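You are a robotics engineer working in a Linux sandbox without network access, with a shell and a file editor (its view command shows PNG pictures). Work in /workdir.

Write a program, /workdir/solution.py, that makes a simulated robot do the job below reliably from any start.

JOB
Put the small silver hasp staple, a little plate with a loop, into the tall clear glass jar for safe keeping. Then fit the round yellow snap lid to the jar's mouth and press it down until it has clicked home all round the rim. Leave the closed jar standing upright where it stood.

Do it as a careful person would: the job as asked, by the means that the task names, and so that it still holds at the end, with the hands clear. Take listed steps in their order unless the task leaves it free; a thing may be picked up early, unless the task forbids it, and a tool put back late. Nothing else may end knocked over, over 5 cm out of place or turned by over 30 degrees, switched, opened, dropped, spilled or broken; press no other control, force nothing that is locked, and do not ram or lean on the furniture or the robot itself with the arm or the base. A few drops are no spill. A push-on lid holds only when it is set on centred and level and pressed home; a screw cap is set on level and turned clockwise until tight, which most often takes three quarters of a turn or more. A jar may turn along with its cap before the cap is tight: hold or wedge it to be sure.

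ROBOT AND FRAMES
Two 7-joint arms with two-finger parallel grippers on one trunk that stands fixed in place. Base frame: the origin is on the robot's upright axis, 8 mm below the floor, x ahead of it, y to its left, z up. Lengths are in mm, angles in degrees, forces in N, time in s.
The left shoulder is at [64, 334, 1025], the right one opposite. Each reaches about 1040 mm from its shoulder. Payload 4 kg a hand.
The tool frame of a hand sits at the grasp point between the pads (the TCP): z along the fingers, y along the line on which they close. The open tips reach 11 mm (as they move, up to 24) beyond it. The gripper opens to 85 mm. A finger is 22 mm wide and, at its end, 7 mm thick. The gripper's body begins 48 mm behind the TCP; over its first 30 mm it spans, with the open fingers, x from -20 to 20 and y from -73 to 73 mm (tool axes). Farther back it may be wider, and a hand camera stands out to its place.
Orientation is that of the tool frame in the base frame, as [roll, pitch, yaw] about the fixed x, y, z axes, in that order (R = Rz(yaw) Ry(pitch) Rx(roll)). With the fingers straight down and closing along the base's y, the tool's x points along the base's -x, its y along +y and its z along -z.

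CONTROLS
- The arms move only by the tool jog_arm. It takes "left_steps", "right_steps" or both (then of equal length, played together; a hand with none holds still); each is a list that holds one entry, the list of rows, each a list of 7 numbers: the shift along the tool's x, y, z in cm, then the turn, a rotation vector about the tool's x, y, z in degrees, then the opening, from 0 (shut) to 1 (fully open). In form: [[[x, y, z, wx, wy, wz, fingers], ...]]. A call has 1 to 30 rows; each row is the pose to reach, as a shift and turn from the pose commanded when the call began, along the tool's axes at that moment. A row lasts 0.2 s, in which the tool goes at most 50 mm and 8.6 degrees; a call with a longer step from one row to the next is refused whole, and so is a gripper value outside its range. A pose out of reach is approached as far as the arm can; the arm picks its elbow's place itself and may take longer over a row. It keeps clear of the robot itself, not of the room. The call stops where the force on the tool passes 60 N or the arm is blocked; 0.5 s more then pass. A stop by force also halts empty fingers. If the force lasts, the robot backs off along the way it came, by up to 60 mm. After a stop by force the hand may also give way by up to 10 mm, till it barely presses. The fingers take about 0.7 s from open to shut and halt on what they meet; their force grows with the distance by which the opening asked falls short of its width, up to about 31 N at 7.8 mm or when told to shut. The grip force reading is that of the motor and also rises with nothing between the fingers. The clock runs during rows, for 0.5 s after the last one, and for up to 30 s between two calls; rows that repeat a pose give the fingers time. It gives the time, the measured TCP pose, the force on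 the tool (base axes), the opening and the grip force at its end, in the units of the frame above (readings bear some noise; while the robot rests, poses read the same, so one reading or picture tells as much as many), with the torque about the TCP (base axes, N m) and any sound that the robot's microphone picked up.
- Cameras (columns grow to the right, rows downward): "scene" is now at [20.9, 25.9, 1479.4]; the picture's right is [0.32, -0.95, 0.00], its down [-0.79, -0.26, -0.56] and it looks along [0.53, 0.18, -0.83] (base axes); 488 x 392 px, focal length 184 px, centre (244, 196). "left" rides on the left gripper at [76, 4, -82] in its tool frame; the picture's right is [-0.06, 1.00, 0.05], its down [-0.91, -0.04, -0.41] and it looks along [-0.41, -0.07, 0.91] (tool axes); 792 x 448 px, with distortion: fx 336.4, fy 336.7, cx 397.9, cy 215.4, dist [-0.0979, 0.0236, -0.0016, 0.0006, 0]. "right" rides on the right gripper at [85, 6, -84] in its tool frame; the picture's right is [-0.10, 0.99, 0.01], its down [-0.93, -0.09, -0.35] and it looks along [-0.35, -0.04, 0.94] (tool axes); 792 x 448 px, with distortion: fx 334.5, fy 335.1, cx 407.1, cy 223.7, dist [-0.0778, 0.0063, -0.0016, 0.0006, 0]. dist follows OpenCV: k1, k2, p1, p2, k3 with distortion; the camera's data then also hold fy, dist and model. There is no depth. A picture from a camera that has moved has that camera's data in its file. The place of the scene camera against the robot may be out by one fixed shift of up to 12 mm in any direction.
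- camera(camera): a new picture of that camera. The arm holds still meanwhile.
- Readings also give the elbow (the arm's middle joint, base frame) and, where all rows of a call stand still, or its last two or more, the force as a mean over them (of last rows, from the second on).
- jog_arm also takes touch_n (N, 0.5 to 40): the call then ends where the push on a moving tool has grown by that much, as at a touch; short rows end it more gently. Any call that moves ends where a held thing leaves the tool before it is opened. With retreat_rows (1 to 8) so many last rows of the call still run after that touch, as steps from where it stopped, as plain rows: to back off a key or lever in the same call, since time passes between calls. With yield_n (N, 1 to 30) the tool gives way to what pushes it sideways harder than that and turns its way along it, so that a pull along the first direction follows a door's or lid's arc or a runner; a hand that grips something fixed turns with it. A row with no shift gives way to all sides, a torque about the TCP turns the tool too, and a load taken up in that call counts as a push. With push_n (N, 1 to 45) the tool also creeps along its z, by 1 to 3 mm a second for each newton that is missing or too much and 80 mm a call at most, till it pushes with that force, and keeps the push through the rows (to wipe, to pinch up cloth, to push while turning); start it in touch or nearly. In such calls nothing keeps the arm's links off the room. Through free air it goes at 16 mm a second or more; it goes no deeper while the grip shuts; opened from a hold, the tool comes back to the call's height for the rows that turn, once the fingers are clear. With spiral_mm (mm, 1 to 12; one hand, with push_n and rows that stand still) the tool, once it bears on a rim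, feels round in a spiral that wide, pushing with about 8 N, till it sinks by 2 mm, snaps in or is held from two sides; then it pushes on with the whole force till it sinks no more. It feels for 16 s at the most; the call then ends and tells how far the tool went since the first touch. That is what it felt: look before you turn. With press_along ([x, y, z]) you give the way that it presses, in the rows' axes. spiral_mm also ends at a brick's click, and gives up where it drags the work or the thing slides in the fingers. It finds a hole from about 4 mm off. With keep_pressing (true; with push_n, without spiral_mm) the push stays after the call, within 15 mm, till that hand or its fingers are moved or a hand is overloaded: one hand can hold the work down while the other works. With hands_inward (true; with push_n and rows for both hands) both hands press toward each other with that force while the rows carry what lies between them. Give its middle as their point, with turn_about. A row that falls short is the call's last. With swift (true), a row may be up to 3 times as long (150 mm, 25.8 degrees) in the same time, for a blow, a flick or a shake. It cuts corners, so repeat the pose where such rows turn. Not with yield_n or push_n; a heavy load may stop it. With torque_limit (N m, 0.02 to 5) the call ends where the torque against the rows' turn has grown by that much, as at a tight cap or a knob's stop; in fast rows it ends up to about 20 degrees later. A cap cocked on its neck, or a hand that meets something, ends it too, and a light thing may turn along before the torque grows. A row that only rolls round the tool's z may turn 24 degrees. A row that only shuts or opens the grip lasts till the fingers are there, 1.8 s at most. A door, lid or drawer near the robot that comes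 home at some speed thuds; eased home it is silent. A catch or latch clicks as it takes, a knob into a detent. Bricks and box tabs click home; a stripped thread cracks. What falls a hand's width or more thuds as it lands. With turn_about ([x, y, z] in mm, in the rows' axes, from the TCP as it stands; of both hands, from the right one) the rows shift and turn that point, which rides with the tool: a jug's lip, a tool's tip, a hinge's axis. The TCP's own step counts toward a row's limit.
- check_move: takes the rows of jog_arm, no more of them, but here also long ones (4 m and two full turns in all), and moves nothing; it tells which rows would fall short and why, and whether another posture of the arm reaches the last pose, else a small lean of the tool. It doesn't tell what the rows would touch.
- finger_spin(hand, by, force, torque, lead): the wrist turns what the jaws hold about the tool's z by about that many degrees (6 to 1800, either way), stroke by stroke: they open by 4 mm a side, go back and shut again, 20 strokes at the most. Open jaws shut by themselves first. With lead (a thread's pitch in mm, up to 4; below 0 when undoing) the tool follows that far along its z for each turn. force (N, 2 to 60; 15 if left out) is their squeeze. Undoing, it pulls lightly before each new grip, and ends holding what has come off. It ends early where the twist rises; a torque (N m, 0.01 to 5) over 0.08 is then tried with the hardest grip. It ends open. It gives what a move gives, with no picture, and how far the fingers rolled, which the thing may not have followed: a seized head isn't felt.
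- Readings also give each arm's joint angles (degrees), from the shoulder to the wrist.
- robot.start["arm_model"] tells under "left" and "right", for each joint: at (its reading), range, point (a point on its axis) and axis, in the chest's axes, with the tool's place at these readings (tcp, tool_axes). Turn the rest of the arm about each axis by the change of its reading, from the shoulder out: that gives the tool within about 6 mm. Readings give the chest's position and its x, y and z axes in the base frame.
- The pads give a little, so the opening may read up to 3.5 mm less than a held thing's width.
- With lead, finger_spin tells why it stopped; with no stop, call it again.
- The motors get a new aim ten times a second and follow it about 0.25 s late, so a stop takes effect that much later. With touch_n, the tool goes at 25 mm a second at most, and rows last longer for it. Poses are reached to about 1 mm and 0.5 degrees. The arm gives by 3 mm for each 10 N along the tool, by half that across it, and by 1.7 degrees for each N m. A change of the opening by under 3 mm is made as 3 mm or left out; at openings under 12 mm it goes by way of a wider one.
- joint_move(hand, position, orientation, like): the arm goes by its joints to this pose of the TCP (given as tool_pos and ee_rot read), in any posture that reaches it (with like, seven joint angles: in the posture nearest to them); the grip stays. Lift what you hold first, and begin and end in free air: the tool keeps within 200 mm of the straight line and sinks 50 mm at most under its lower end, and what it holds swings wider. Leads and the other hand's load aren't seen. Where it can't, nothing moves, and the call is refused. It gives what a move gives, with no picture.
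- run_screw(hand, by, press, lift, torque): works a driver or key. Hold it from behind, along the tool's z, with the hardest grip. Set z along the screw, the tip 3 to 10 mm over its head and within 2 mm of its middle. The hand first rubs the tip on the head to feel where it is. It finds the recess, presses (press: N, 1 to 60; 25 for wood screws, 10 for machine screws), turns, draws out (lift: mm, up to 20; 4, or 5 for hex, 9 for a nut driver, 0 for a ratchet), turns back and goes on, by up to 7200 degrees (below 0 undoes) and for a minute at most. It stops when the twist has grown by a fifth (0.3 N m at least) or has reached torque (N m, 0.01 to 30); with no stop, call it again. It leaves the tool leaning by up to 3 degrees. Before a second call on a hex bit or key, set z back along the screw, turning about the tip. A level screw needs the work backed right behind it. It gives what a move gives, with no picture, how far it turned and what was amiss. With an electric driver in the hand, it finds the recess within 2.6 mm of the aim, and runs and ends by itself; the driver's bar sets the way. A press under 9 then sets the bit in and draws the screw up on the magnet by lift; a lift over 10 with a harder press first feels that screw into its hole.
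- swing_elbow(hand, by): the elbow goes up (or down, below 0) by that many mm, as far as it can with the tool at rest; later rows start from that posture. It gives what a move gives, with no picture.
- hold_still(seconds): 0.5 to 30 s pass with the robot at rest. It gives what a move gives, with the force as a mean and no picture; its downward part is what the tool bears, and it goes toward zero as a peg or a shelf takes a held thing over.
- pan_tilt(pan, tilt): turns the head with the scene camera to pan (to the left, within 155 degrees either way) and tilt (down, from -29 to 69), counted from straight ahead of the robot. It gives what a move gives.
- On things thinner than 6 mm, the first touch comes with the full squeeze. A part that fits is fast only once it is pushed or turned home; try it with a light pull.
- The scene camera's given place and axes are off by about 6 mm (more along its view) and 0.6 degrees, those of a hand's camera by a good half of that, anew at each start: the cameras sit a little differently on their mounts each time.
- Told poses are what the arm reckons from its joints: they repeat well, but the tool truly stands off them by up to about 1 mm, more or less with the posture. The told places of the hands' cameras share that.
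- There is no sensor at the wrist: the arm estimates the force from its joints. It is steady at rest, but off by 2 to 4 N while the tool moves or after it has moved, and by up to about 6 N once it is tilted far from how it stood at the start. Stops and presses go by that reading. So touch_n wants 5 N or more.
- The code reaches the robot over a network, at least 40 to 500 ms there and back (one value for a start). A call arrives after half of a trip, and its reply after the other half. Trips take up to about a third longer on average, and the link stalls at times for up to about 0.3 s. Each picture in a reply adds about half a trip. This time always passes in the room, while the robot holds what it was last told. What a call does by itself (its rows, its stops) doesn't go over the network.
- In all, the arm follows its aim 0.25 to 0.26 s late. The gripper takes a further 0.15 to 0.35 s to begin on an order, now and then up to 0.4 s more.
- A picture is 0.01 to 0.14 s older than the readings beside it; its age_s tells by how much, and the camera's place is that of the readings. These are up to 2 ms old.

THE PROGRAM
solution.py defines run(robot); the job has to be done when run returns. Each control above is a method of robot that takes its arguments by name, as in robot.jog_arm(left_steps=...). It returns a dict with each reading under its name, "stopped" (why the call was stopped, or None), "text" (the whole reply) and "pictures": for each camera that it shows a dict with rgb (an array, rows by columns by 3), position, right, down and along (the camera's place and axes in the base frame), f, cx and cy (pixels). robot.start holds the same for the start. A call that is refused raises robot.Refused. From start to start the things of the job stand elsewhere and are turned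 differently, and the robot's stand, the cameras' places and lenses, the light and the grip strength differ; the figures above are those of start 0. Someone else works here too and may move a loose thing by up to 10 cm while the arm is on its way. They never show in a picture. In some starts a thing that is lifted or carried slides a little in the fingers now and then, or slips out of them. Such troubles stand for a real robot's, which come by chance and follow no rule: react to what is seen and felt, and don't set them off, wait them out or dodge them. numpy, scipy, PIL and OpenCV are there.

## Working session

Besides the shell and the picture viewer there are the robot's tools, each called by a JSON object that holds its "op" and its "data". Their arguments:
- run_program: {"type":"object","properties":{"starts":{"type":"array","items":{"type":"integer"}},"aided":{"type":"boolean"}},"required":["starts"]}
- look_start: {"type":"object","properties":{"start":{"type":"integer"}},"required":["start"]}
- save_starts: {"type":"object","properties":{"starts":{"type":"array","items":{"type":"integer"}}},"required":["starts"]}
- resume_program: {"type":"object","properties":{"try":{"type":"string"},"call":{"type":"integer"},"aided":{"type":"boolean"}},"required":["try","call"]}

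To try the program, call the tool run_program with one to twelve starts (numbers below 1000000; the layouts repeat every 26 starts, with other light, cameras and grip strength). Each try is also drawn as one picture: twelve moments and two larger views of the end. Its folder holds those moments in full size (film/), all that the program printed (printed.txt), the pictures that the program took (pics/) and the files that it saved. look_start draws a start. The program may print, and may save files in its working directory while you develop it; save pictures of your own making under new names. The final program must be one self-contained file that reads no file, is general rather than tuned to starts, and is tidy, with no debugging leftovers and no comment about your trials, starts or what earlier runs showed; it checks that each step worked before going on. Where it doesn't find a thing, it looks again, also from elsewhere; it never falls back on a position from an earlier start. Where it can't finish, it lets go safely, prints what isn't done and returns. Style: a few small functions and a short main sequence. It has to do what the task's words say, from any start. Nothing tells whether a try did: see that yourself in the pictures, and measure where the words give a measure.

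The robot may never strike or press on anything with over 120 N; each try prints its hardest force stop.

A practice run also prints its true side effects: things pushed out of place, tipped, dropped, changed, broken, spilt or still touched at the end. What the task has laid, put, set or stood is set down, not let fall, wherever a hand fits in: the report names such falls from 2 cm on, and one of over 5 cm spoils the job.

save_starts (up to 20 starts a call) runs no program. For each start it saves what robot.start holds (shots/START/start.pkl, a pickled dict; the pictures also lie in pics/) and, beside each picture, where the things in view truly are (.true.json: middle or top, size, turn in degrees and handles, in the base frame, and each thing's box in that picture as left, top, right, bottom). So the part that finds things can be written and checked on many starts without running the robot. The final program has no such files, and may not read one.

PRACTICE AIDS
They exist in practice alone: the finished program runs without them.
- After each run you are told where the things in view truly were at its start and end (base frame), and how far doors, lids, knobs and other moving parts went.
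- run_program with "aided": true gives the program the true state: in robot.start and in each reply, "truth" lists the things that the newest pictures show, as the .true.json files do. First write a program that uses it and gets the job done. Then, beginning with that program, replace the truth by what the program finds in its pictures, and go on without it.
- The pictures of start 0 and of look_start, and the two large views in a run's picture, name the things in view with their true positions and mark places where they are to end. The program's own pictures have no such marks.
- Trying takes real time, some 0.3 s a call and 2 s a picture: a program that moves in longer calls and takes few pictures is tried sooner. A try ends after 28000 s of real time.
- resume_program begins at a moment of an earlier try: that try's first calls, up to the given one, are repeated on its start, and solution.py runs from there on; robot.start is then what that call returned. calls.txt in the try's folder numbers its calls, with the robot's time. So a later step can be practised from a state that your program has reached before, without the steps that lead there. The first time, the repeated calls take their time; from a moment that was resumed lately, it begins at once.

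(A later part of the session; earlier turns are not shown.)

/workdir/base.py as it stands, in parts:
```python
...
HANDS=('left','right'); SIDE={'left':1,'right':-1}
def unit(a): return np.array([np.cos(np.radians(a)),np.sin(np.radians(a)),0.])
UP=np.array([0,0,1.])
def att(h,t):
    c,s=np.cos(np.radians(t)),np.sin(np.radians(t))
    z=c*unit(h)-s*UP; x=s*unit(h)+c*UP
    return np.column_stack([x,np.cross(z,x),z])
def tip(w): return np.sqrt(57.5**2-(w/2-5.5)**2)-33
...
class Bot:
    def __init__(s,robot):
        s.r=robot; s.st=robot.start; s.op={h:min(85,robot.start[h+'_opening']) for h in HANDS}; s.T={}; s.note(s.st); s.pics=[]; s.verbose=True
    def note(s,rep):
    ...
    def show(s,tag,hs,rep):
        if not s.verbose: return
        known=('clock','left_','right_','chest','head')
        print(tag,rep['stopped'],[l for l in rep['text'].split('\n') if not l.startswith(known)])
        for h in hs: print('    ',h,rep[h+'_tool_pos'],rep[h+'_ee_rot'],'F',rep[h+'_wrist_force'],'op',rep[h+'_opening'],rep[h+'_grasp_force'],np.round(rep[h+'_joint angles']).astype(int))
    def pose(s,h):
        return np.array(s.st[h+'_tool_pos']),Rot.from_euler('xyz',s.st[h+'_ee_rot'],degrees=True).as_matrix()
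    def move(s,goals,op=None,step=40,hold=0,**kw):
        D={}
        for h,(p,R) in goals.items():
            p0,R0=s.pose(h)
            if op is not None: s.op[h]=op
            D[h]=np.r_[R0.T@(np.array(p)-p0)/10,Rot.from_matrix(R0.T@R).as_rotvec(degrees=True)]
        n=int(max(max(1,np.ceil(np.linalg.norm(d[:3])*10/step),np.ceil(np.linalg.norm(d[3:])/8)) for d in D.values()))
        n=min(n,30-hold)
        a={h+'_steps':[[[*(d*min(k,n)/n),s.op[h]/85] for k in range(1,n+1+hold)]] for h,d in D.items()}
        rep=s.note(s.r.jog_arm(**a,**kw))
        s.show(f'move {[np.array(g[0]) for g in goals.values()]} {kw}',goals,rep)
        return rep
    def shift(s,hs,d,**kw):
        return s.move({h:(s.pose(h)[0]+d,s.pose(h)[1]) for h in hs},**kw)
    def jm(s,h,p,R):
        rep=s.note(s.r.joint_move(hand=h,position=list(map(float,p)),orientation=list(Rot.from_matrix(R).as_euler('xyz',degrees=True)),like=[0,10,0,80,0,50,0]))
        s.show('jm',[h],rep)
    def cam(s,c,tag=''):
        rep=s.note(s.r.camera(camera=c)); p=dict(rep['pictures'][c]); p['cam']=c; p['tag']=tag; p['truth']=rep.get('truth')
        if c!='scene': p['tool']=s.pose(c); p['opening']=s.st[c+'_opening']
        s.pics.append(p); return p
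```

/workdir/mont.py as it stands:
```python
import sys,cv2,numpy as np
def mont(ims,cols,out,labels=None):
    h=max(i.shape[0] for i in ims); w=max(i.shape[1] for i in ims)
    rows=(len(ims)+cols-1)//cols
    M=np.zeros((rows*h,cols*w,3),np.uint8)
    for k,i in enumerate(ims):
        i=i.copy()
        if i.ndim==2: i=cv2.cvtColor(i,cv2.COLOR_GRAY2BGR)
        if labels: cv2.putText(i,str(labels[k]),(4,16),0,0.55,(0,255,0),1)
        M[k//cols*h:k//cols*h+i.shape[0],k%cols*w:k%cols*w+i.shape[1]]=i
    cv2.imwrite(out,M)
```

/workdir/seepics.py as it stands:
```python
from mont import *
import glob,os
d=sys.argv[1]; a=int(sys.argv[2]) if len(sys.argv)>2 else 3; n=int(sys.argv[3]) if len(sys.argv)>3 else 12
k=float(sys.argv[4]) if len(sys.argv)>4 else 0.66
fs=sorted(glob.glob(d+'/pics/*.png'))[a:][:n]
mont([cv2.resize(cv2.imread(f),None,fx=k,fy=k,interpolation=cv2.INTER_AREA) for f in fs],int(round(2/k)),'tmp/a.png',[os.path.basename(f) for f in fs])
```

View /workdir/tmp/a.png

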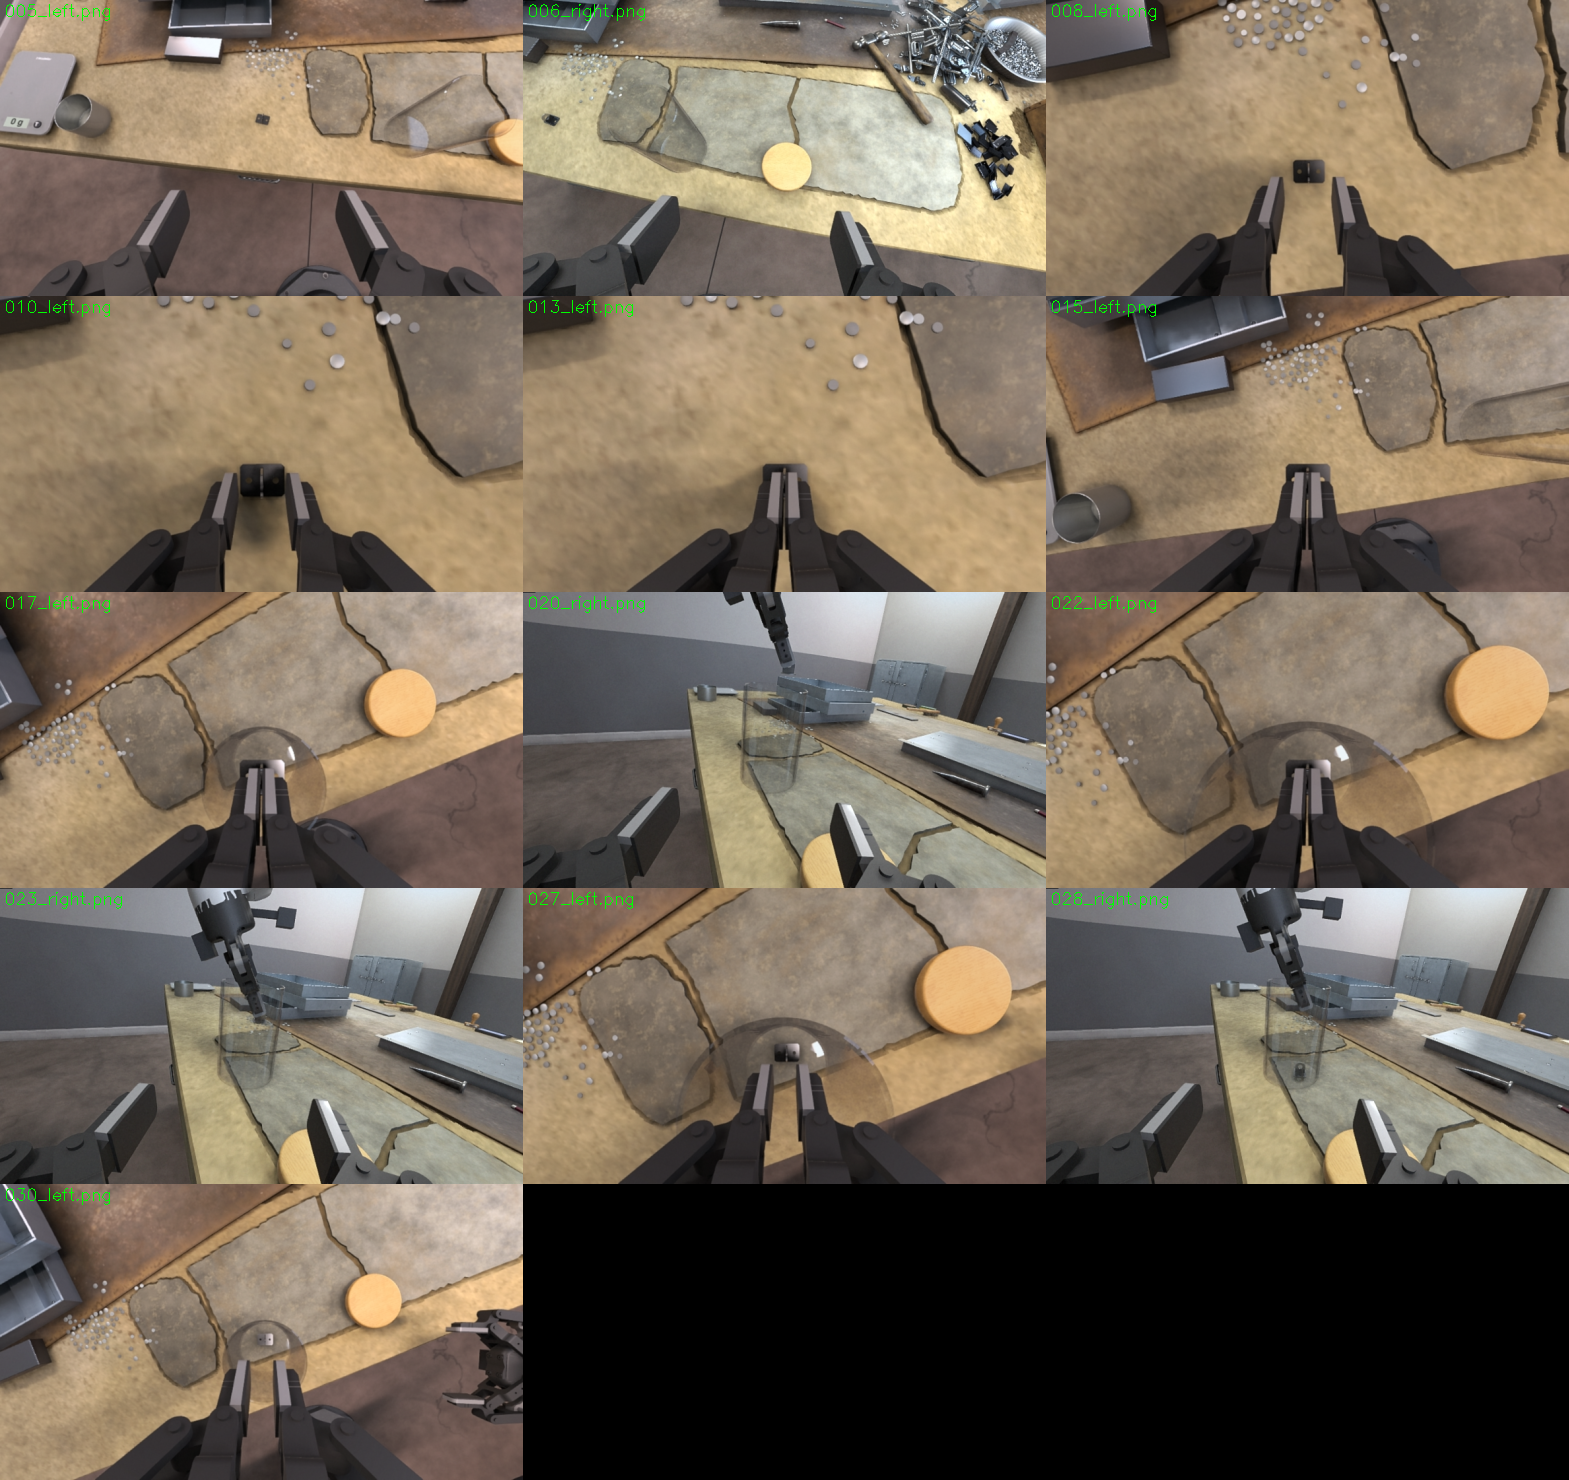

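```bash
cd /workdir; cat > e2.py <<'E'
def lid_pose(C,h,mid,spread,gap=0,w=60,t=45):
    hd=mid-SIDE[h]*spread; R=att(hd,t)
    return C-(np.sqrt(50**2-w*w/4)+gap)*unit(hd)-R@[11,0,tip(w)],R
def run(robot):
    b=Bot(robot); b.op={h:60 for h in HANDS}
    J=np.array([737,-33,774.4]); L=np.array([719,-252,774.4])
    b.move({h:lid_pose(L+UP*260,h,15,65,15) for h in HANDS})
    b.move({h:lid_pose(L+UP*60,h,15,65,15) for h in HANDS})
    b.cam('left');b.cam('right')
    b.move({h:lid_pose(L+UP*19,h,15,65,15) for h in HANDS},touch_n=8)
    b.cam('left');b.cam('right')
    b.move({h:lid_pose(L+UP*19,h,15,65,0) for h in HANDS},step=5)
    b.cam('left');b.cam('right')
    b.shift(HANDS,0,hold=6,push_n=15,hands_inward=True)
    b.shift(HANDS,UP*40,step=10,push_n=15,hands_inward=True)
    b.cam('left');b.cam('right')
    b.shift(HANDS,UP*160,step=20,push_n=15,hands_inward=True)
    b.shift(HANDS,J-L,step=20,push_n=15,hands_inward=True)
    b.cam('left');b.cam('right');b.cam('scene'); print(b.T['lid'])
E
cat base.py e2.py > solution.py
```

```text
(no output)
```

{"op": "resume_program", "data": {"try": "004_start1", "call": 26, "aided": true}}

```text
start 1: the program ran to its end; ended at 64 s after 19 calls; force stops 0; side effects: jar/cap is still touched; picture: runs/005_start1/film.png
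truly, at the start (base frame, mm): hasp staple middle [777.0, 283.0, 785.0], turned 75.0 degrees; glass storage jar middle [737.0, -33.0, 856.0], turned -55.0 degrees
truly, at the end (base frame, mm): glass storage jar middle [737.0, -33.0, 856.0], turned -55.0 degrees; lid middle [742.0, -34.0, 988.0], turned -98.0 degrees; old punched disc middle [849.0, 157.0, 775.0], turned -82.0 degrees; punched disc middle [858.0, 168.0, 775.0], turned -25.0 degrees; punched disc middle [874.0, 151.0, 775.0], turned -30.0 degrees; punched disc middle [861.0, 175.0, 775.0], turned -24.0 degrees; old punched disc middle [876.0, 181.0, 775.0], turned -75.0 degrees; old punched disc middle [863.0, 213.0, 775.0], turned -87.0 degrees; punched disc middle [884.0, 198.0, 775.0], turned -6.0 degrees; old punched disc middle [909.0, 171.0, 775.0], turned 9.0 degrees; old punched disc middle [861.0, 242.0, 775.0], turned -55.0 degrees; punched disc middle [965.0, 130.0, 775.0], turned -36.0 degrees; punched disc middle [966.0, 142.0, 775.0], turned -46.0 degrees; old punched disc middle [938.0, 193.0, 775.0], turned 22.0 degrees; old punched disc middle [946.0, 194.0, 775.0], turned -81.0 degrees; old punched disc middle [932.0, 211.0, 775.0], turned -80.0 degrees
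truly, parts that move: left drawer slides from 0 (shut) to 330 (open) mm: 0 at the start, 0 to 0 on the way, 0 at the end; hinge leaf turns from 0 (shut) to -180 (open) degrees: 0 at the start, 0 to 0 on the way, 0 at the end; hinge leaf turns from 0 (shut) to -180 (open) degrees: -86.8 at the start, -86.8 to -86.8 on the way, -86.8 at the end; hinge leaf turns from 0 (shut) to -180 (open) degrees: 0 at the start, 0 to 0 on the way, 0 at the end; hinge leaf turns from 0 (shut) to -180 (open) degrees: -17 at the start, -17 to -17 on the way, -17 at the end; hinge leaf turns from 0 (shut) to -180 (open) degrees: 0 at the start, 0 to 0 on the way, 0 at the end
.1,  799.1]), array([ 708.4, -312.3,  799.1])] {} None ["left joints allow a turn about the tool's z of: [220.0, -260.0]", "right joints allow a turn about the tool's z of: [300.0, -110.0]"]
     left [679.8, -205.0, 798.6] [180.0, -44.8, -50.1] F [2.2, -0.5, 0.2] op 60.4 0.0 [ 30  63 -16  70  13   5   6]
     right [708.0, -312.3, 799.6] [-180.0, -44.9, 80.2] F [1.5, -1.4, -3.3] op 60.4 0.0 [-40  82 -69  58  26  64  83]
move [array([ 679.8, -205. ,  798.6]), array([ 708. , -312.3,  799.6])] {'push_n': 15, 'hands_inward': True} None ["left joints allow a turn about the tool's z of: [220.0, -250.0]", "right joints allow a turn about the tool's z of: [300.0, -110.0]"]
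     left [685.5, -208.5, 795.7] [-179.7, -44.4, -49.0] F [-2.0, 13.4, 1.6] op 59.5 5.0 [ 31  63 -14  68  12   6   5]
     right [709.4, -310.9, 800.7] [179.6, -44.3, 78.5] F [5.9, -12.5, -1.4] op 61.2 4.6 [-40  82 -68  60  26  61  81]
move [array([ 685.5, -208.5,  835.7]), array([ 709.4, -310.9,  840.7])] {'push_n': 15, 'hands_inward': True} None ["left joints allow a turn about the tool's z of: [210.0, -240.0]", "right joints allow a turn about the tool's z of: [290.0, -110.0]"]
     left [685.2, -208.8, 833.3] [-179.7, -44.2, -48.8] F [-2.3, 14.4, -2.4] op 59.2 4.8 [ 31  60 -14  67  12  10   4]
     right [709.3, -310.7, 840.4] [179.6, -44.3, 78.4] F [3.5, -16.1, -6.1] op 61.2 5.4 [-41  78 -69  60  24  63  79]
move [array([ 685.2, -208.8,  993.3]), array([ 709.3, -310.7, 1000.4])] {'push_n': 15, 'hands_inward': True} None ["left joints allow a turn about the tool's z of: [200.0, -220.0]", "right joints allow a turn about the tool's z of: [280.0, -110.0]"]
     left [685.2, -208.7, 995.8] [-179.7, -44.3, -48.8] F [-2.5, 12.2, -2.0] op 59.5 5.4 [ 30  49 -18  59  10  30   5]
     right [709.2, -311.1, 1000.2] [179.8, -44.3, 78.3] F [4.2, -14.8, -3.3] op 61.6 5.2 [-38  66 -72  50  18  78  74]
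move [array([703.2,  10.3, 995.8]), array([ 727.2,  -92.1, 1000.2])] {'push_n': 15, 'hands_inward': True} None ["left joints allow a turn about the tool's z of: [190.0, -250.0]", "right joints allow a turn about the tool's z of: [260.0, -130.0]"]
     left [702.9, 11.6, 994.7] [179.9, -44.7, -49.8] F [-2.8, 5.1, -0.8] op 59.2 2.8 [ -5  42 -39  81   6  24  28]
     right [722.5, -94.0, 1003.2] [179.7, -44.7, 79.0] F [6.8, -7.5, -3.4] op 61.2 3.0 [-20  62 -66  55  17  62  60]
{'name': 'lid', 'centre': [742.0, -34.0, 988.0], 'size': [100.0, 100.0, 25.0], 'yaw': -98.0, 'tilt': 4, 'foot_top_z': [970.0, 1005.0]}
```

```bash
cd /workdir; head -12 runs/005_start1/printed.txt | cut -c1-250; python3 seepics.py runs/005_start1 -9 9
```

```text
move [array([ 670. , -193.6, 1040.1]), array([ 705.8, -327.1, 1040.1])] {} None ["left joints allow a turn about the tool's z of: [200.0, -220.0]", "right joints allow a turn about the tool's z of: [270.0, -110.0]"]
     left [670.1, -192.7, 1039.7] [-179.4, -45.0, -50.5] F [1.5, 1.9, 1.4] op 60.4 0.1 [ 28  44 -21  61  11  32   6]
     right [705.8, -327.7, 1040.0] [179.7, -45.1, 79.9] F [0.8, -2.6, -4.1] op 60.4 0.1 [-37  65 -75  42  19  86  74]
move [array([ 670. , -193.6,  840.1]), array([ 705.8, -327.1,  840.1])] {} None ["left joints allow a turn about the tool's z of: [220.0, -250.0]", "right joints allow a turn about the tool's z of: [290.0, -110.0]"]
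     left [669.2, -194.4, 840.3] [-180.0, -44.9, -50.1] F [0.6, 2.0, 0.9] op 60.4 0.2 [ 29  57 -16  74  13   7   6]
     right [705.5, -327.3, 840.1] [180.0, -44.9, 80.2] F [4.0, -2.3, -3.9] op 60.4 0.1 [-41  80 -70  56  25  68  82]
move [array([ 670. , -193.6,  799.1]), array([ 705.8, -327.1,  799.1])] {'touch_n': 8} None ["left joints allow a turn about the tool's z of: [230.0, -260.0]", "right joints allow a turn about the tool's z of: [300.0, -100.0]"]
     left [669.8, -193.7, 799.1] [179.5, -45.1, -49.8] F [1.0, -1.2, 1.6] op 60.4 0.1 [ 29  61 -16  74  13   2   6]
     right [705.7, -327.3, 798.7] [180.0, -44.9, 80.1] F [2.0, -2.4, -3.0] op 60.4 0.2 [-41  83 -69  57  26  65  84]
move [array([ 679.6, -205.1,  799.1]), array([ 708.4, -312.3,  799.1])] {} None ["left joints allow a turn about the tool's z of: [220.0, -260.0]", "right joints allow a turn about the tool's z of: [300.0, -110.0]"]
     left [679.8, -205.0, 798.6] [180.0, -44.8, -50.1] F [2.2, -0.5, 0.2] op 60.4 0.0 [ 30  63 -16  70  13   5   6]
     right [708.0, -312.3, 799.6] [-180.0, -44.9, 80.2] F [1.5, -1.4, -3.3] op 60.4 0.0 [-40  82 -69  58  26  64  83]
```

View /workdir/tmp/a.png

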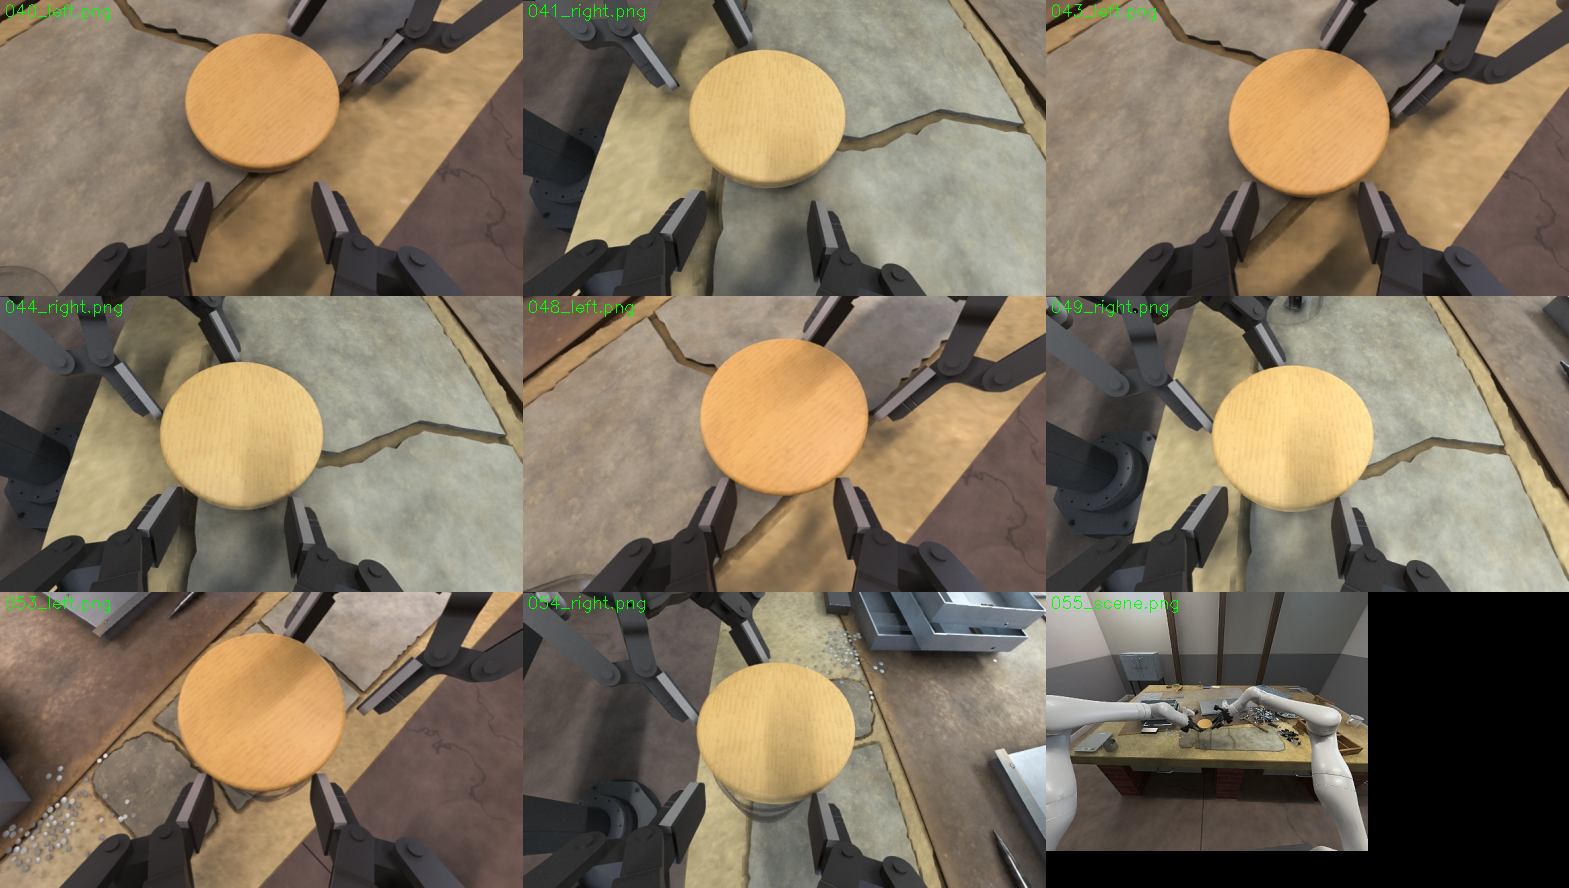

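```bash
cd /workdir; cat > t1.py <<'E'
from base import *
from mont import *
import json
def load(f):
    p=json.load(open(f+'.json')); p={k:(np.array(v) if isinstance(v,list) else v) for k,v in p.items()}; p['bgr']=cv2.imread(f+'.png'); return p
def proj(p,X):
    Rm=np.array([p['right'],p['down'],p['along']]); Y=(np.array(X,float).reshape(-1,3)-p['position'])@Rm.T
    K=np.array([[p['f'],0,p['cx']],[0,p.get('fy',p['f']),p['cy']],[0,0,1]])
    return cv2.projectPoints(Y,np.zeros(3),np.zeros(3),K,p.get('dist',np.zeros(5)))[0].reshape(-1,2)
def P(pos,rot): return np.array(pos),Rot.from_euler('xyz',rot,degrees=True).as_matrix()
if __name__=='__main__':
    poses=[P([679.8, -205.0, 798.6],[180.0, -44.8, -50.1]),P([708.0, -312.3, 799.6],[-180.0, -44.9, 80.2])]
    out=[]
    for f in ('043_left','044_right'):
        p=load('runs/005_start1/pics/'+f); k=2
        im=cv2.resize(p['bgr'],None,fx=k,fy=k,interpolation=cv2.INTER_CUBIC)
        for q,R in poses:
            for s in (-1,1):
                for x in (-11,11):
                    for dy in (0,7):
                        u=proj(p,q+R@[x,s*(30.2+dy),tip(60.4)])[0]; cv2.circle(im,tuple(np.round(u*k).astype(int)),2,(0,255,0) if x>0 else (0,0,255),-1)
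        for z in (774.4+25.4,774.4+11):
            for u in proj(p,[[719,-252,z]+50*unit(a) for a in range(0,360,6)]): cv2.circle(im,tuple(np.round(u*k).astype(int)),1,(255,0,0),-1)
        out.append(im[:760,400:1200])
    for f in ('023_right','030_left'):
        a=cv2.imread('runs/004_start1/pics/'+f+'.png'); a=a[0:250,260:526] if 'right' in f else a[150:400,526:792]
        out.append(cv2.resize(a,None,fx=3,fy=3,interpolation=cv2.INTER_CUBIC))
    mont(out,2,'tmp/a.png')
E
python3 t1.py
```

```text
(no output)
```

View /workdir/tmp/a.png

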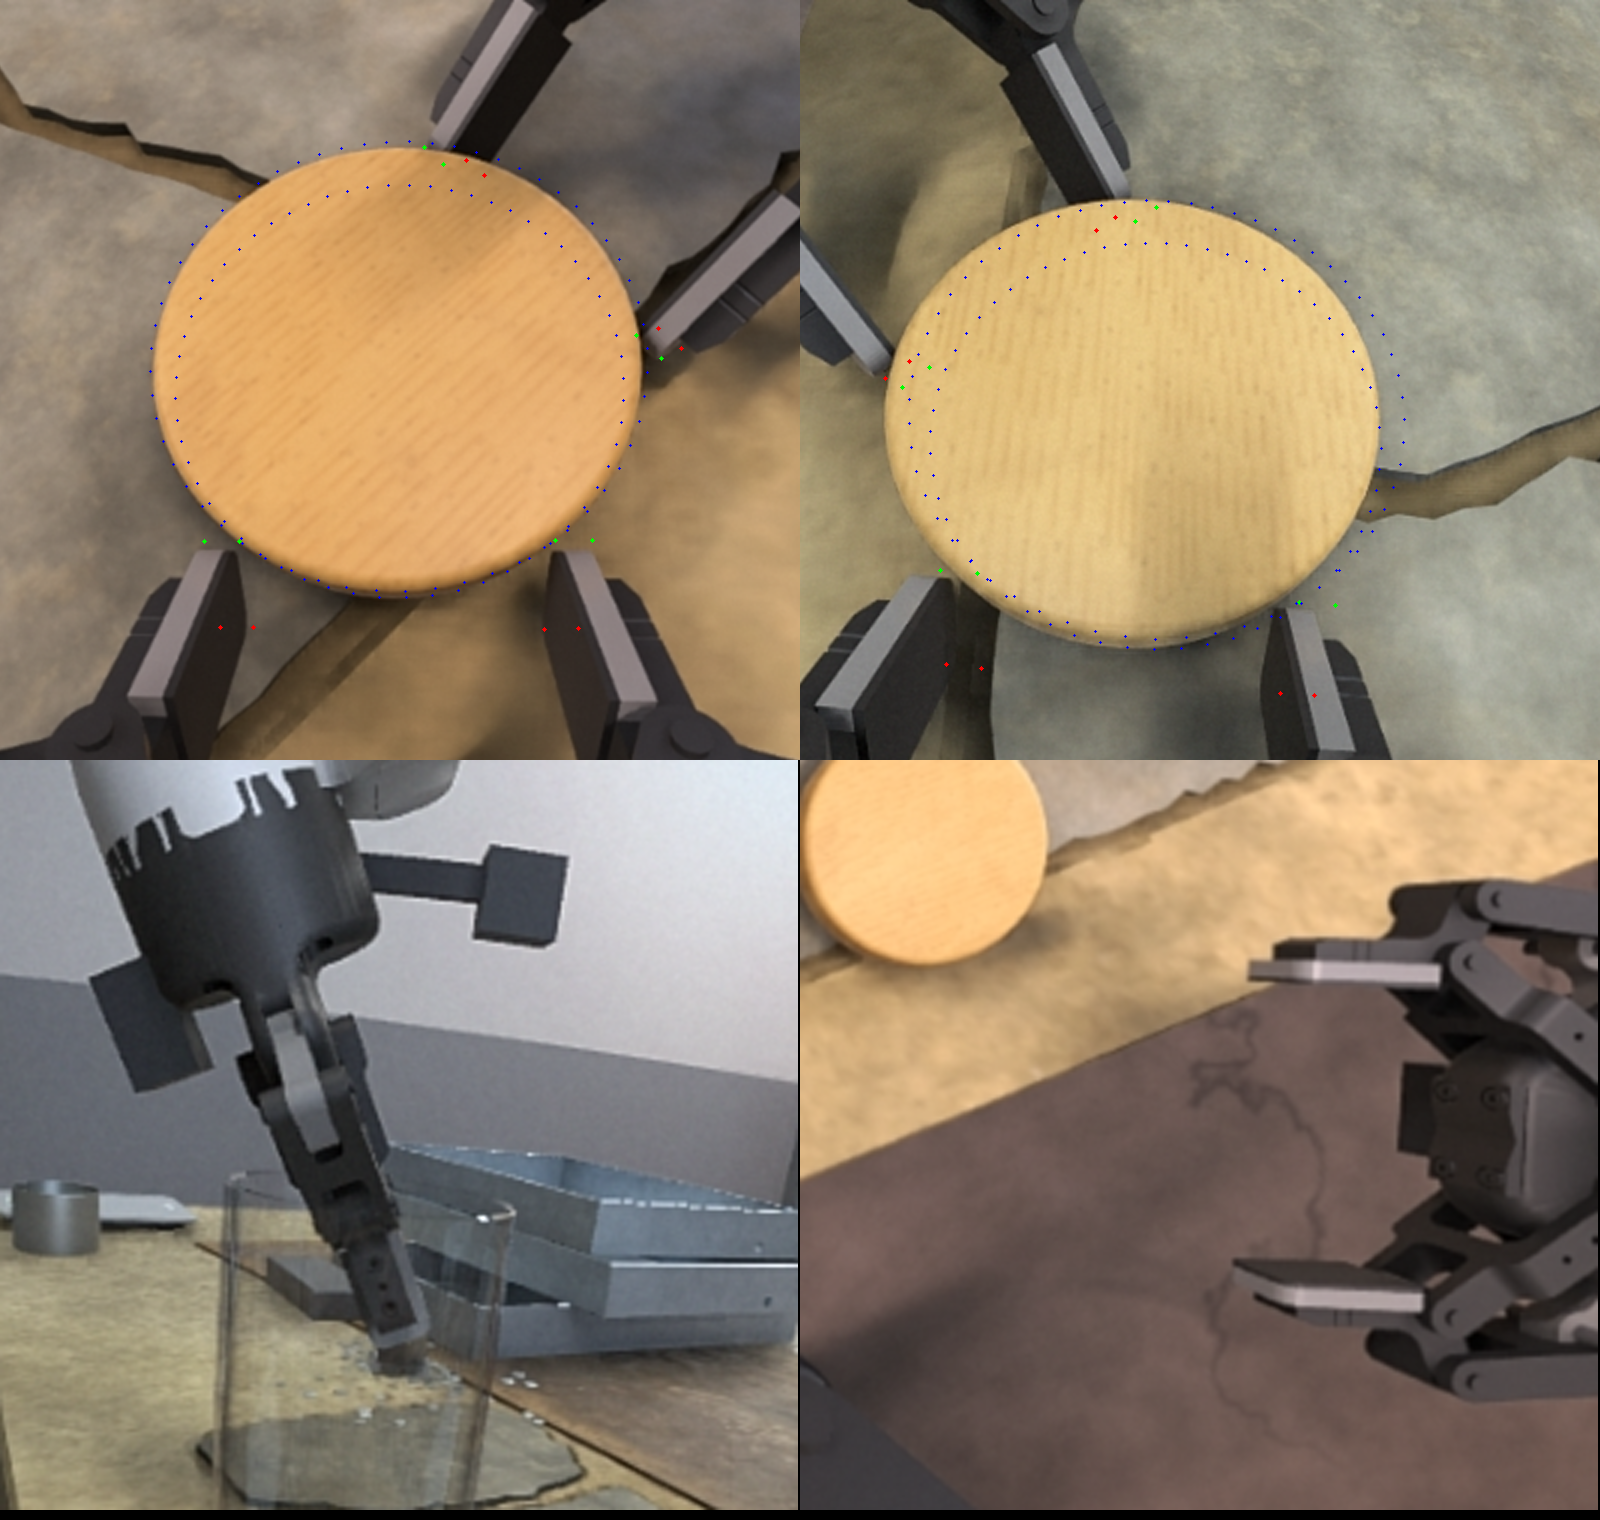

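```bash
cd /workdir; python3 - <<'E'
s=open('base.py').read()
s=s.replace("s.verbose=True","s.verbose=True; s.aim={h:s.pose(h) for h in HANDS}")
s=s.replace("p0,R0=s.pose(h)\n","p0,R0=s.aim[h]\n")
s=s.replace("""        s.show(f'move""","""        for h in goals: s.aim[h]=s.pose(h) if rep['stopped'] or 'push_n' in kw else (np.array(goals[h][0],float),goals[h][1])
        s.show(f'move""")
s=s.replace("{h:(s.pose(h)[0]+d,s.pose(h)[1])","{h:(s.aim[h][0]+d,s.aim[h][1])")
s=s.replace("        s.show('jm',[h],rep)","        s.show('jm',[h],rep); s.aim[h]=(np.array(p,float),R)")
s=s.replace("'chest','head')","'chest','head','left joints','right joints','stopped')")
open('base.py','w').write(s)
E
cat > e2.py <<'E'
def lid_pose(C,h,mid,spread,gap=0,w=60,t=45):
    hd=mid-SIDE[h]*spread; R=att(hd,t)
    return C-(np.sqrt(50**2-w*w/4))*unit(hd)+gap*unit(mid+90*SIDE[h])-R@[8,0,tip(w)],R
def run(robot):
    b=Bot(robot); b.op={h:60 for h in HANDS}
    J=np.array([737,-33,774.4]); L=np.array([719,-252,774.4])
    b.verbose=False
    b.move({'left':([650,300,1040],att(0,60))})
    for w,t in ((60,90),(60,60),(60,45),(60,35),(0,45),(0,65),(0,90)):
        R=att(0,t); p=np.array([720,330,774.4])-R@[-11,0,tip(w)]
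        b.move({'left':(p+UP*30,R)},op=w,hold=2); b.move({'left':(p+UP*2,R)})
        o=[]
        for dz in (2,0,-2,-4,-6,-8):
            r=b.move({'left':(p+UP*dz,R)},hold=2); o.append((dz,round(float(r['left_tool_pos'][2]-p[2]),1),r['left_wrist_force'][2]))
        print(w,t,o)
        b.move({'left':(p+UP*30,R)})
    b.move({'left':([650,300,1040],att(0,60))})
    b.verbose=True
    for h in HANDS: b.jm(h,*lid_pose(L+UP*260,h,15,68,15))
    b.move({h:lid_pose(L+UP*40,h,15,68,15) for h in HANDS})
    b.move({h:lid_pose(L+UP*18,h,15,68,15) for h in HANDS},step=10)
    for g in (2,0,-2,-4,-6):
        b.move({h:lid_pose(L+UP*18,h,15,68,g) for h in HANDS},step=5,hold=2)
    b.shift(HANDS,UP*40,step=10)
    b.cam('left');print(b.T['lid'])
    b.shift(HANDS,UP*160,step=15)
    b.move({h:lid_pose(J+UP*218,h,3,68,-6) for h in HANDS},step=15)
    b.cam('right');print(b.T['lid'])
    for z in (170,163,160,157,154,151,148):
        b.move({h:lid_pose(J+UP*(18+z),h,3,68,-6) for h in HANDS},step=10,hold=2)
        b.cam('right');print(z,b.T['lid'],b.T['glass storage jar']['centre'])
E
cat base.py e2.py > solution.py
```

```text
(no output)
```

{"op": "resume_program", "data": {"try": "004_start1", "call": 26, "aided": true}}

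```text
start 1: the program ran to its end; ended at 170 s after 93 calls; force stops 0; side effects: jar is still touched; jar/cap is still touched; picture: runs/006_start1/film.png
truly, at the start (base frame, mm): hasp staple middle [777.0, 283.0, 785.0], turned 75.0 degrees; glass storage jar middle [737.0, -33.0, 856.0], turned -55.0 degrees
truly, at the end (base frame, mm): glass storage jar middle [741.0, -41.0, 857.0], turned -46.0 degrees; lid middle [746.0, -42.0, 948.0], turned -98.0 degrees; punched disc middle [861.0, 175.0, 775.0], turned -24.0 degrees; punched disc middle [841.0, 213.0, 775.0], turned -68.0 degrees; old punched disc middle [863.0, 213.0, 775.0], turned -87.0 degrees; old punched disc middle [909.0, 171.0, 775.0], turned 9.0 degrees; punched disc middle [965.0, 130.0, 775.0], turned -36.0 degrees; punched disc middle [966.0, 142.0, 775.0], turned -46.0 degrees; old punched disc middle [938.0, 193.0, 775.0], turned 22.0 degrees; old punched disc middle [932.0, 211.0, 775.0], turned -80.0 degrees; old punched disc middle [958.0, 179.0, 775.0], turned -27.0 degrees; old punched disc middle [925.0, 223.0, 775.0], turned -32.0 degrees; punched disc middle [916.0, 235.0, 775.0], turned -86.0 degrees; old punched disc middle [890.0, 258.0, 775.0], turned -97.0 degrees; old punched disc middle [951.0, 203.0, 775.0], turned -80.0 degrees; punched disc middle [912.0, 246.0, 775.0], turned -80.0 degrees
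'foot_top_z': [937.0, 965.0]} [737.0, -33.0, 856.0]
move [array([712.3,  14.6, 960.2]), array([717.4, -82.9, 960.2])] {} None []
     left [714.6, 25.7, 960.4] [-180.0, -44.5, -64.3] F [-1.0, 14.1, 2.6] op 0.0 43.0 [ -3  47 -27  73 -26  37  70]
     right [724.0, -96.3, 963.6] [179.0, -44.9, 70.2] F [3.8, -15.4, 1.2] op 60.4 8.2 [-24  63 -68  68  24  46  48]
160 {'name': 'lid', 'centre': [746.0, -41.0, 951.0], 'size': [100.0, 100.0, 25.0], 'yaw': -102.0, 'tilt': 3, 'foot_top_z': [934.0, 968.0]} [737.0, -33.0, 857.0]
move [array([712.3,  14.6, 957.2]), array([717.4, -82.9, 957.2])] {} None []
     left [714.5, 25.6, 957.8] [180.0, -44.5, -64.4] F [-1.2, 14.8, 3.8] op 0.0 42.9 [ -3  47 -27  73 -26  37  70]
     right [723.9, -96.1, 961.9] [178.9, -45.0, 70.1] F [4.5, -16.1, 2.4] op 60.4 8.1 [-24  63 -68  69  25  46  48]
157 {'name': 'lid', 'centre': [746.0, -41.0, 951.0], 'size': [100.0, 100.0, 25.0], 'yaw': -102.0, 'tilt': 6, 'foot_top_z': [931.0, 971.0]} [737.0, -33.0, 857.0]
move [array([712.3,  14.6, 954.2]), array([717.4, -82.9, 954.2])] {} None []
     left [714.1, 25.8, 957.3] [-179.8, -44.7, -64.6] F [-1.7, 15.8, 5.7] op 0.0 43.0 [ -3  47 -27  73 -26  36  71]
     right [723.8, -95.8, 959.0] [178.9, -45.0, 70.1] F [3.3, -14.6, 3.5] op 60.4 8.4 [-24  63 -67  69  25  45  48]
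154 {'name': 'lid', 'centre': [746.0, -41.0, 951.0], 'size': [100.0, 100.0, 25.0], 'yaw': -102.0, 'tilt': 6, 'foot_top_z': [930.0, 971.0]} [737.0, -33.0, 857.0]
move [array([712.3,  14.6, 951.2]), array([717.4, -82.9, 951.2])] {} stopped in row 3 (right hand): the held thing left the tool; the commanded pose is now the measured one []
     left [713.7, 23.8, 952.4] [-179.9, -44.6, -64.6] F [0.7, 2.4, 2.7] op 0.0 41.4 [ -3  48 -27  74 -26  36  71]
     right [722.9, -94.6, 951.5] [179.4, -44.7, 69.9] F [0.7, -4.8, -6.5] op 58.3 0.6 [-24  63 -67  69  25  45  48]
151 {'name': 'lid', 'centre': [747.0, -42.0, 949.0], 'size': [100.0, 100.0, 25.0], 'yaw': -100.0, 'tilt': 10, 'foot_top_z': [925.0, 973.0]} [740.0, -40.0, 857.0]
move [array([712.3,  14.6, 948.2]), array([717.4, -82.9, 948.2])] {} None []
     left [713.6, 23.3, 951.4] [-179.8, -44.9, -64.5] F [-3.9, 12.7, 6.3] op 0.0 42.8 [ -3  48 -28  74 -26  35  71]
     right [723.1, -93.9, 950.6] [179.9, -45.0, 70.0] F [5.4, -14.0, -2.3] op 59.2 5.5 [-24  64 -67  68  24  46  49]
148 {'name': 'lid', 'centre': [746.0, -42.0, 948.0], 'size': [100.0, 100.0, 25.0], 'yaw': -98.0, 'tilt': 10, 'foot_top_z': [924.0, 973.0]} [741.0, -41.0, 857.0]
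```

```bash
cd /workdir; cat runs/006_start1/printed.txt | cut -c1-200 | head -52; tail -16 runs/006_start1/calls.txt | tr '\n' ';'
```

```text
60 90 [(2, 3.6, -1.1), (0, 1.5, 0.4), (-2, -0.2, 0.6), (-4, -0.4, 3.1), (-6, -0.4, 6.0), (-8, -0.5, 8.6)]
60 60 [(2, 3.6, 0.0), (0, 1.5, 1.4), (-2, -0.2, 1.6), (-4, -0.3, 4.3), (-6, -0.3, 6.5), (-8, -0.3, 9.3)]
60 45 [(2, 4.1, 1.2), (0, 1.2, 1.2), (-2, -0.3, 1.8), (-4, -0.3, 4.4), (-6, -0.4, 7.3), (-8, -0.4, 10.1)]
60 35 [(2, 3.6, 0.6), (0, 1.5, 1.1), (-2, -0.2, 2.1), (-4, -0.4, 4.4), (-6, -0.5, 7.2), (-8, -0.6, 10.3)]
0 45 [(2, 4.4, 1.2), (0, 2.0, 0.1), (-2, 0.2, 2.5), (-4, -0.3, 4.7), (-6, -0.5, 6.9), (-8, -0.5, 9.3)]
0 65 [(2, 3.9, -0.6), (0, 1.8, 0.8), (-2, -0.2, 0.8), (-4, -0.6, 2.9), (-6, -0.5, 5.3), (-8, -0.5, 7.7)]
0 90 [(2, 4.9, -0.6), (0, 2.9, 0.6), (-2, 0.9, 1.0), (-4, -0.5, 4.7), (-6, -0.5, 7.5), (-8, -0.5, 10.2)]
jm None []
     left [679.1, -190.1, 1041.3] [179.7, -45.0, -52.8] F [0.8, 1.0, -0.2] op 0.0 41.7 [ 34  44  -3  59 -19  35  29]
jm None []
     right [715.4, -325.5, 1041.6] [179.8, -44.9, 83.2] F [-0.2, -4.7, -3.4] op 60.4 0.0 [-32  68 -77  32  23  93  77]
move [array([ 679.5, -190.3,  822.2]), array([ 715.7, -325.2,  822.2])] {} None []
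     left [679.5, -191.4, 823.2] [179.7, -45.0, -52.8] F [2.5, 0.6, -0.4] op 0.0 41.3 [ 28  60 -16  71 -19   8  41]
     right [715.9, -324.9, 822.2] [179.8, -45.0, 83.1] F [3.1, -2.1, -5.6] op 60.4 0.0 [-38  83 -72  50  27  72  85]
move [array([ 679.5, -190.3,  800.2]), array([ 715.7, -325.2,  800.2])] {} None []
     left [679.7, -190.3, 800.9] [179.7, -45.0, -52.7] F [1.3, 1.0, 2.0] op 0.0 41.4 [ 27  62 -17  72 -18   6  42]
     right [715.6, -325.0, 800.0] [179.8, -45.0, 83.1] F [2.1, -0.8, -3.4] op 60.4 0.1 [-38  84 -71  50  28  71  86]
move [array([ 682.9, -202.9,  800.2]), array([ 712.3, -312.6,  800.2])] {} None []
     left [682.3, -199.7, 799.4] [179.7, -44.7, -52.7] F [-2.1, 7.4, 2.3] op 0.0 42.6 [ 28  63 -15  69 -19   7  40]
     right [714.4, -319.0, 800.6] [179.4, -44.7, 82.6] F [4.7, -5.2, -5.5] op 60.8 2.6 [-39  84 -71  53  28  68  84]
move [array([ 683.4, -204.8,  800.2]), array([ 711.8, -310.7,  800.2])] {} None []
     left [683.1, -200.2, 798.7] [179.7, -44.6, -52.7] F [-3.8, 9.2, 3.0] op 0.0 43.2 [ 29  63 -15  69 -19   7  40]
     right [714.9, -319.3, 801.6] [179.3, -44.6, 82.4] F [4.8, -8.0, -4.3] op 61.2 4.3 [-39  84 -71  53  28  68  84]
move [array([ 683.9, -206.7,  800.2]), array([ 711.3, -308.7,  800.2])] {} None []
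     left [683.5, -200.7, 799.0] [179.8, -44.5, -52.6] F [-3.9, 11.4, 3.7] op 0.0 42.5 [ 29  63 -14  69 -19   8  40]
     right [715.4, -320.2, 801.4] [179.4, -44.6, 82.0] F [6.2, -10.8, -3.4] op 59.5 5.5 [-39  84 -71  53  28  68  84]
move [array([ 684.5, -208.7,  800.2]), array([ 710.8, -306.8,  800.2])] {} None []
     left [683.8, -200.9, 799.0] [179.8, -44.3, -52.6] F [-5.9, 14.5, 4.8] op 0.0 43.2 [ 29  63 -14  68 -19   8  40]
     right [715.5, -319.8, 802.1] [179.4, -44.5, 81.9] F [6.8, -14.3, -3.5] op 60.0 7.7 [-39  84 -71  53  28  67  84]
move [array([ 685. , -210.6,  800.2]), array([ 710.2, -304.9,  800.2])] {} None []
     left [684.5, -201.8, 798.9] [179.8, -44.2, -52.5] F [-6.2, 17.0, 5.3] op 0.0 42.9 [ 29  63 -14  68 -19   8  39]
     right [716.1, -320.0, 802.2] [179.2, -44.4, 81.7] F [6.3, -15.0, -2.8] op 60.4 9.2 [-39  83 -70  54  28  67  84]
move [array([ 685. , -210.6,  840.2]), array([ 710.2, -304.9,  840.2])] {} None []
     left [683.0, -201.7, 831.7] [179.6, -43.7, -52.4] F [-6.8, 14.7, -3.6] op 0.0 43.0 [ 31  60 -11  68 -19  12  37]
     right [715.3, -318.7, 842.7] [179.2, -44.5, 81.9] F [8.5, -15.6, -2.6] op 60.4 8.5 [-39  80 -71  54  26  69  82]
{'name': 'lid', 'centre': [726.0, -262.0, 825.0], 'size': [100.0, 100.0, 25.0], 'yaw': -92.0, 'tilt': 7, 'foot_top_z': [806.0, 844.0]}
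move [array([ 685. , -210.6, 1000.2]), array([ 710.2, -304.9, 1000.2])] {} None []
     left [684.2, -201.1, 994.3] [179.8, -43.8, -52.5] F [-6.0, 15.0, -3.8] op 0.0 42.4 [ 35  48  -2  59 -20  32  30]
     right [715.5, -319.1, 1001.5] [179.4, -44.6, 81.3] F [9.7, -16.7, -2.9] op 60.4 9.0 [-36  68 -75  43  21  84  76]
move [array([ 712.3,   14.6, 1000.2]), array([ 717.4,  -82.9, 1000.2])] {} None []
     left [714.4, 25.7, 997.5] [-179.7, -44.2, -64.2] F [-1.9, 13.5, -1.1] op 0.0 43.2 [ -1  44 -25  70 -25  41  66]
     right [723.6, -96.1, 1000.0] [179.3, -44.6, 70.1] F [5.5, -16.1, -3.8] op 60.4 8.5 [-23  60 -69  65  24  51  47]
{'name': 'lid', 'centre': [745.0, -41.0, 986.0], 'size': [100.0, 100.0, 25.0], 'yaw': -103.0, 'tilt': 2, 'foot_top_z': [971.0, 1002.0]}
move [array([712.3,  14.6, 970.2]), array([717.4, -82.9, 970.2])] {} None []
     left [714.5, 25.6, 967.4] [179.9, -44.3, -64.2] F [-2.3, 14.5, 0.4] op 0.0 42.8 [ -2  47 -26  72 -25  38  69]
     right [723.7, -96.2, 970.6] [179.5, -44.7, 69.9] F [4.1, -14.8, -3.4] op 60.4 8.3 [-24  62 -68  67  24  48  48]
170 {'name': 'lid', 'centre': [745.0, -41.0, 957.0], 'size': [100.0, 100.0, 25.0], 'yaw': -103.0, 'tilt': 3, 'foot_top_z': [940.0, 973.0]} [737.0, -33.0, 856.0]
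move [array([712.3,  14.6, 963.2]), array([717.4, -82.9, 963.2])] {} None []
     left [714.9, 25.6, 962.1] [-180.0, -44.4, -64.3] F [-0.6, 12.8, 1.8] op 0.0 42.8 [ -2  47 -26  73 -25  37  70]
     right [723.7, -96.6, 964.2] [179.3, -44.7, 69.9] F [3.8, -16.0, -1.3] op 60.4 8.0 [-24  63 -68  68  24  46  48]
163 {'name': 'lid', 'centre': [746.0, -41.0, 951.0], 'size': [100.0, 100.0, 25.0], 'yaw': -103.0, 'tilt': 1, 'foot_top_z': [937.0, 965.0]} [737.0, -33.0, 856.0]
move [array([712.3,  14.6, 960.2]), array([717.4, -82.9, 960.2])] {} None []
104 157.6 s jog_arm;105 157.8 s camera;106 159.5 s jog_arm;107 159.7 s camera;108 161.0 s jog_arm;109 161.2 s camera;110 162.6 s jog_arm;111 162.7 s camera;112 164.0 s jog_arm;113 164.2 s camera;114 165.6 s jog_arm;115 165.7 s camera;116 167.5 s jog_arm;117 167.7 s camera;118 169.2 s jog_arm;119 169.4 s camera;
```

```bash
cd /workdir; cat > lidlib.py <<'E'
def lid_pose(C,h,mid,spread,gap=0,w=60,t=45):
    hd=mid-SIDE[h]*spread; R=att(hd,t)
    return C-(np.sqrt(50**2-w*w/4))*unit(hd)+gap*unit(mid+90*SIDE[h])-R@[11,0,tip(w)],R
def corners(b):
    o=[]
    for h in HANDS:
        p,R=b.pose(h); w=b.st[h+'_opening']
        o+=[p+R@[11,s*w/2,tip(w)] for s in (-1,1)]
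    return np.array(o)
def held(b):
    P=corners(b); m=P.mean(0); Q=P-m
    c=np.linalg.lstsq(np.c_[2*Q[:,:2],np.ones(4)],(Q[:,:2]**2).sum(1),rcond=None)[0]
    s=np.linalg.lstsq(Q[:,:2],Q[:,2],rcond=None)[0]
    C=m+[c[0],c[1],s@c[:2]]
    return C,np.linalg.norm(P[:,:2]-C[:2],axis=1),np.degrees(s),P[:,2]
def rep(b):
    b.cam('right'); t=b.T['lid']; print('   >> lid',t['centre'],t['tilt'],'jar',b.T.get('glass storage jar',{}).get('centre'),'est',*held(b),'true r',np.linalg.norm(corners(b)[:,:2]-t['centre'][:2],axis=1))
E
cat > e2.py <<'E'
def run(robot):
    b=Bot(robot); b.op={h:60 for h in HANDS}
    J=np.array([737,-33,774.4]); L=np.array([719,-252,774.4])
    b.move({h:lid_pose(L+UP*260,h,15,68,15) for h in HANDS})
    b.move({h:lid_pose(L+UP*40,h,15,68,15) for h in HANDS})
    b.move({h:lid_pose(L+UP*18,h,15,68,15) for h in HANDS},step=10)
    for g in (0,-4,-8,-12):
        b.move({h:lid_pose(L+UP*18,h,15,68,g) for h in HANDS},step=5,hold=2); rep(b)
    b.shift(HANDS,UP*40,step=10); rep(b)
    b.shift(HANDS,UP*160,step=15); rep(b)
    b.move({h:lid_pose(J+UP*218,h,3,68,-12) for h in HANDS},step=15); rep(b)
    b.move({h:lid_pose(J+UP*190,h,3,68,-12) for h in HANDS},step=15); rep(b)
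E
cat base.py lidlib.py e2.py > solution.py
```

```text
(no output)
```

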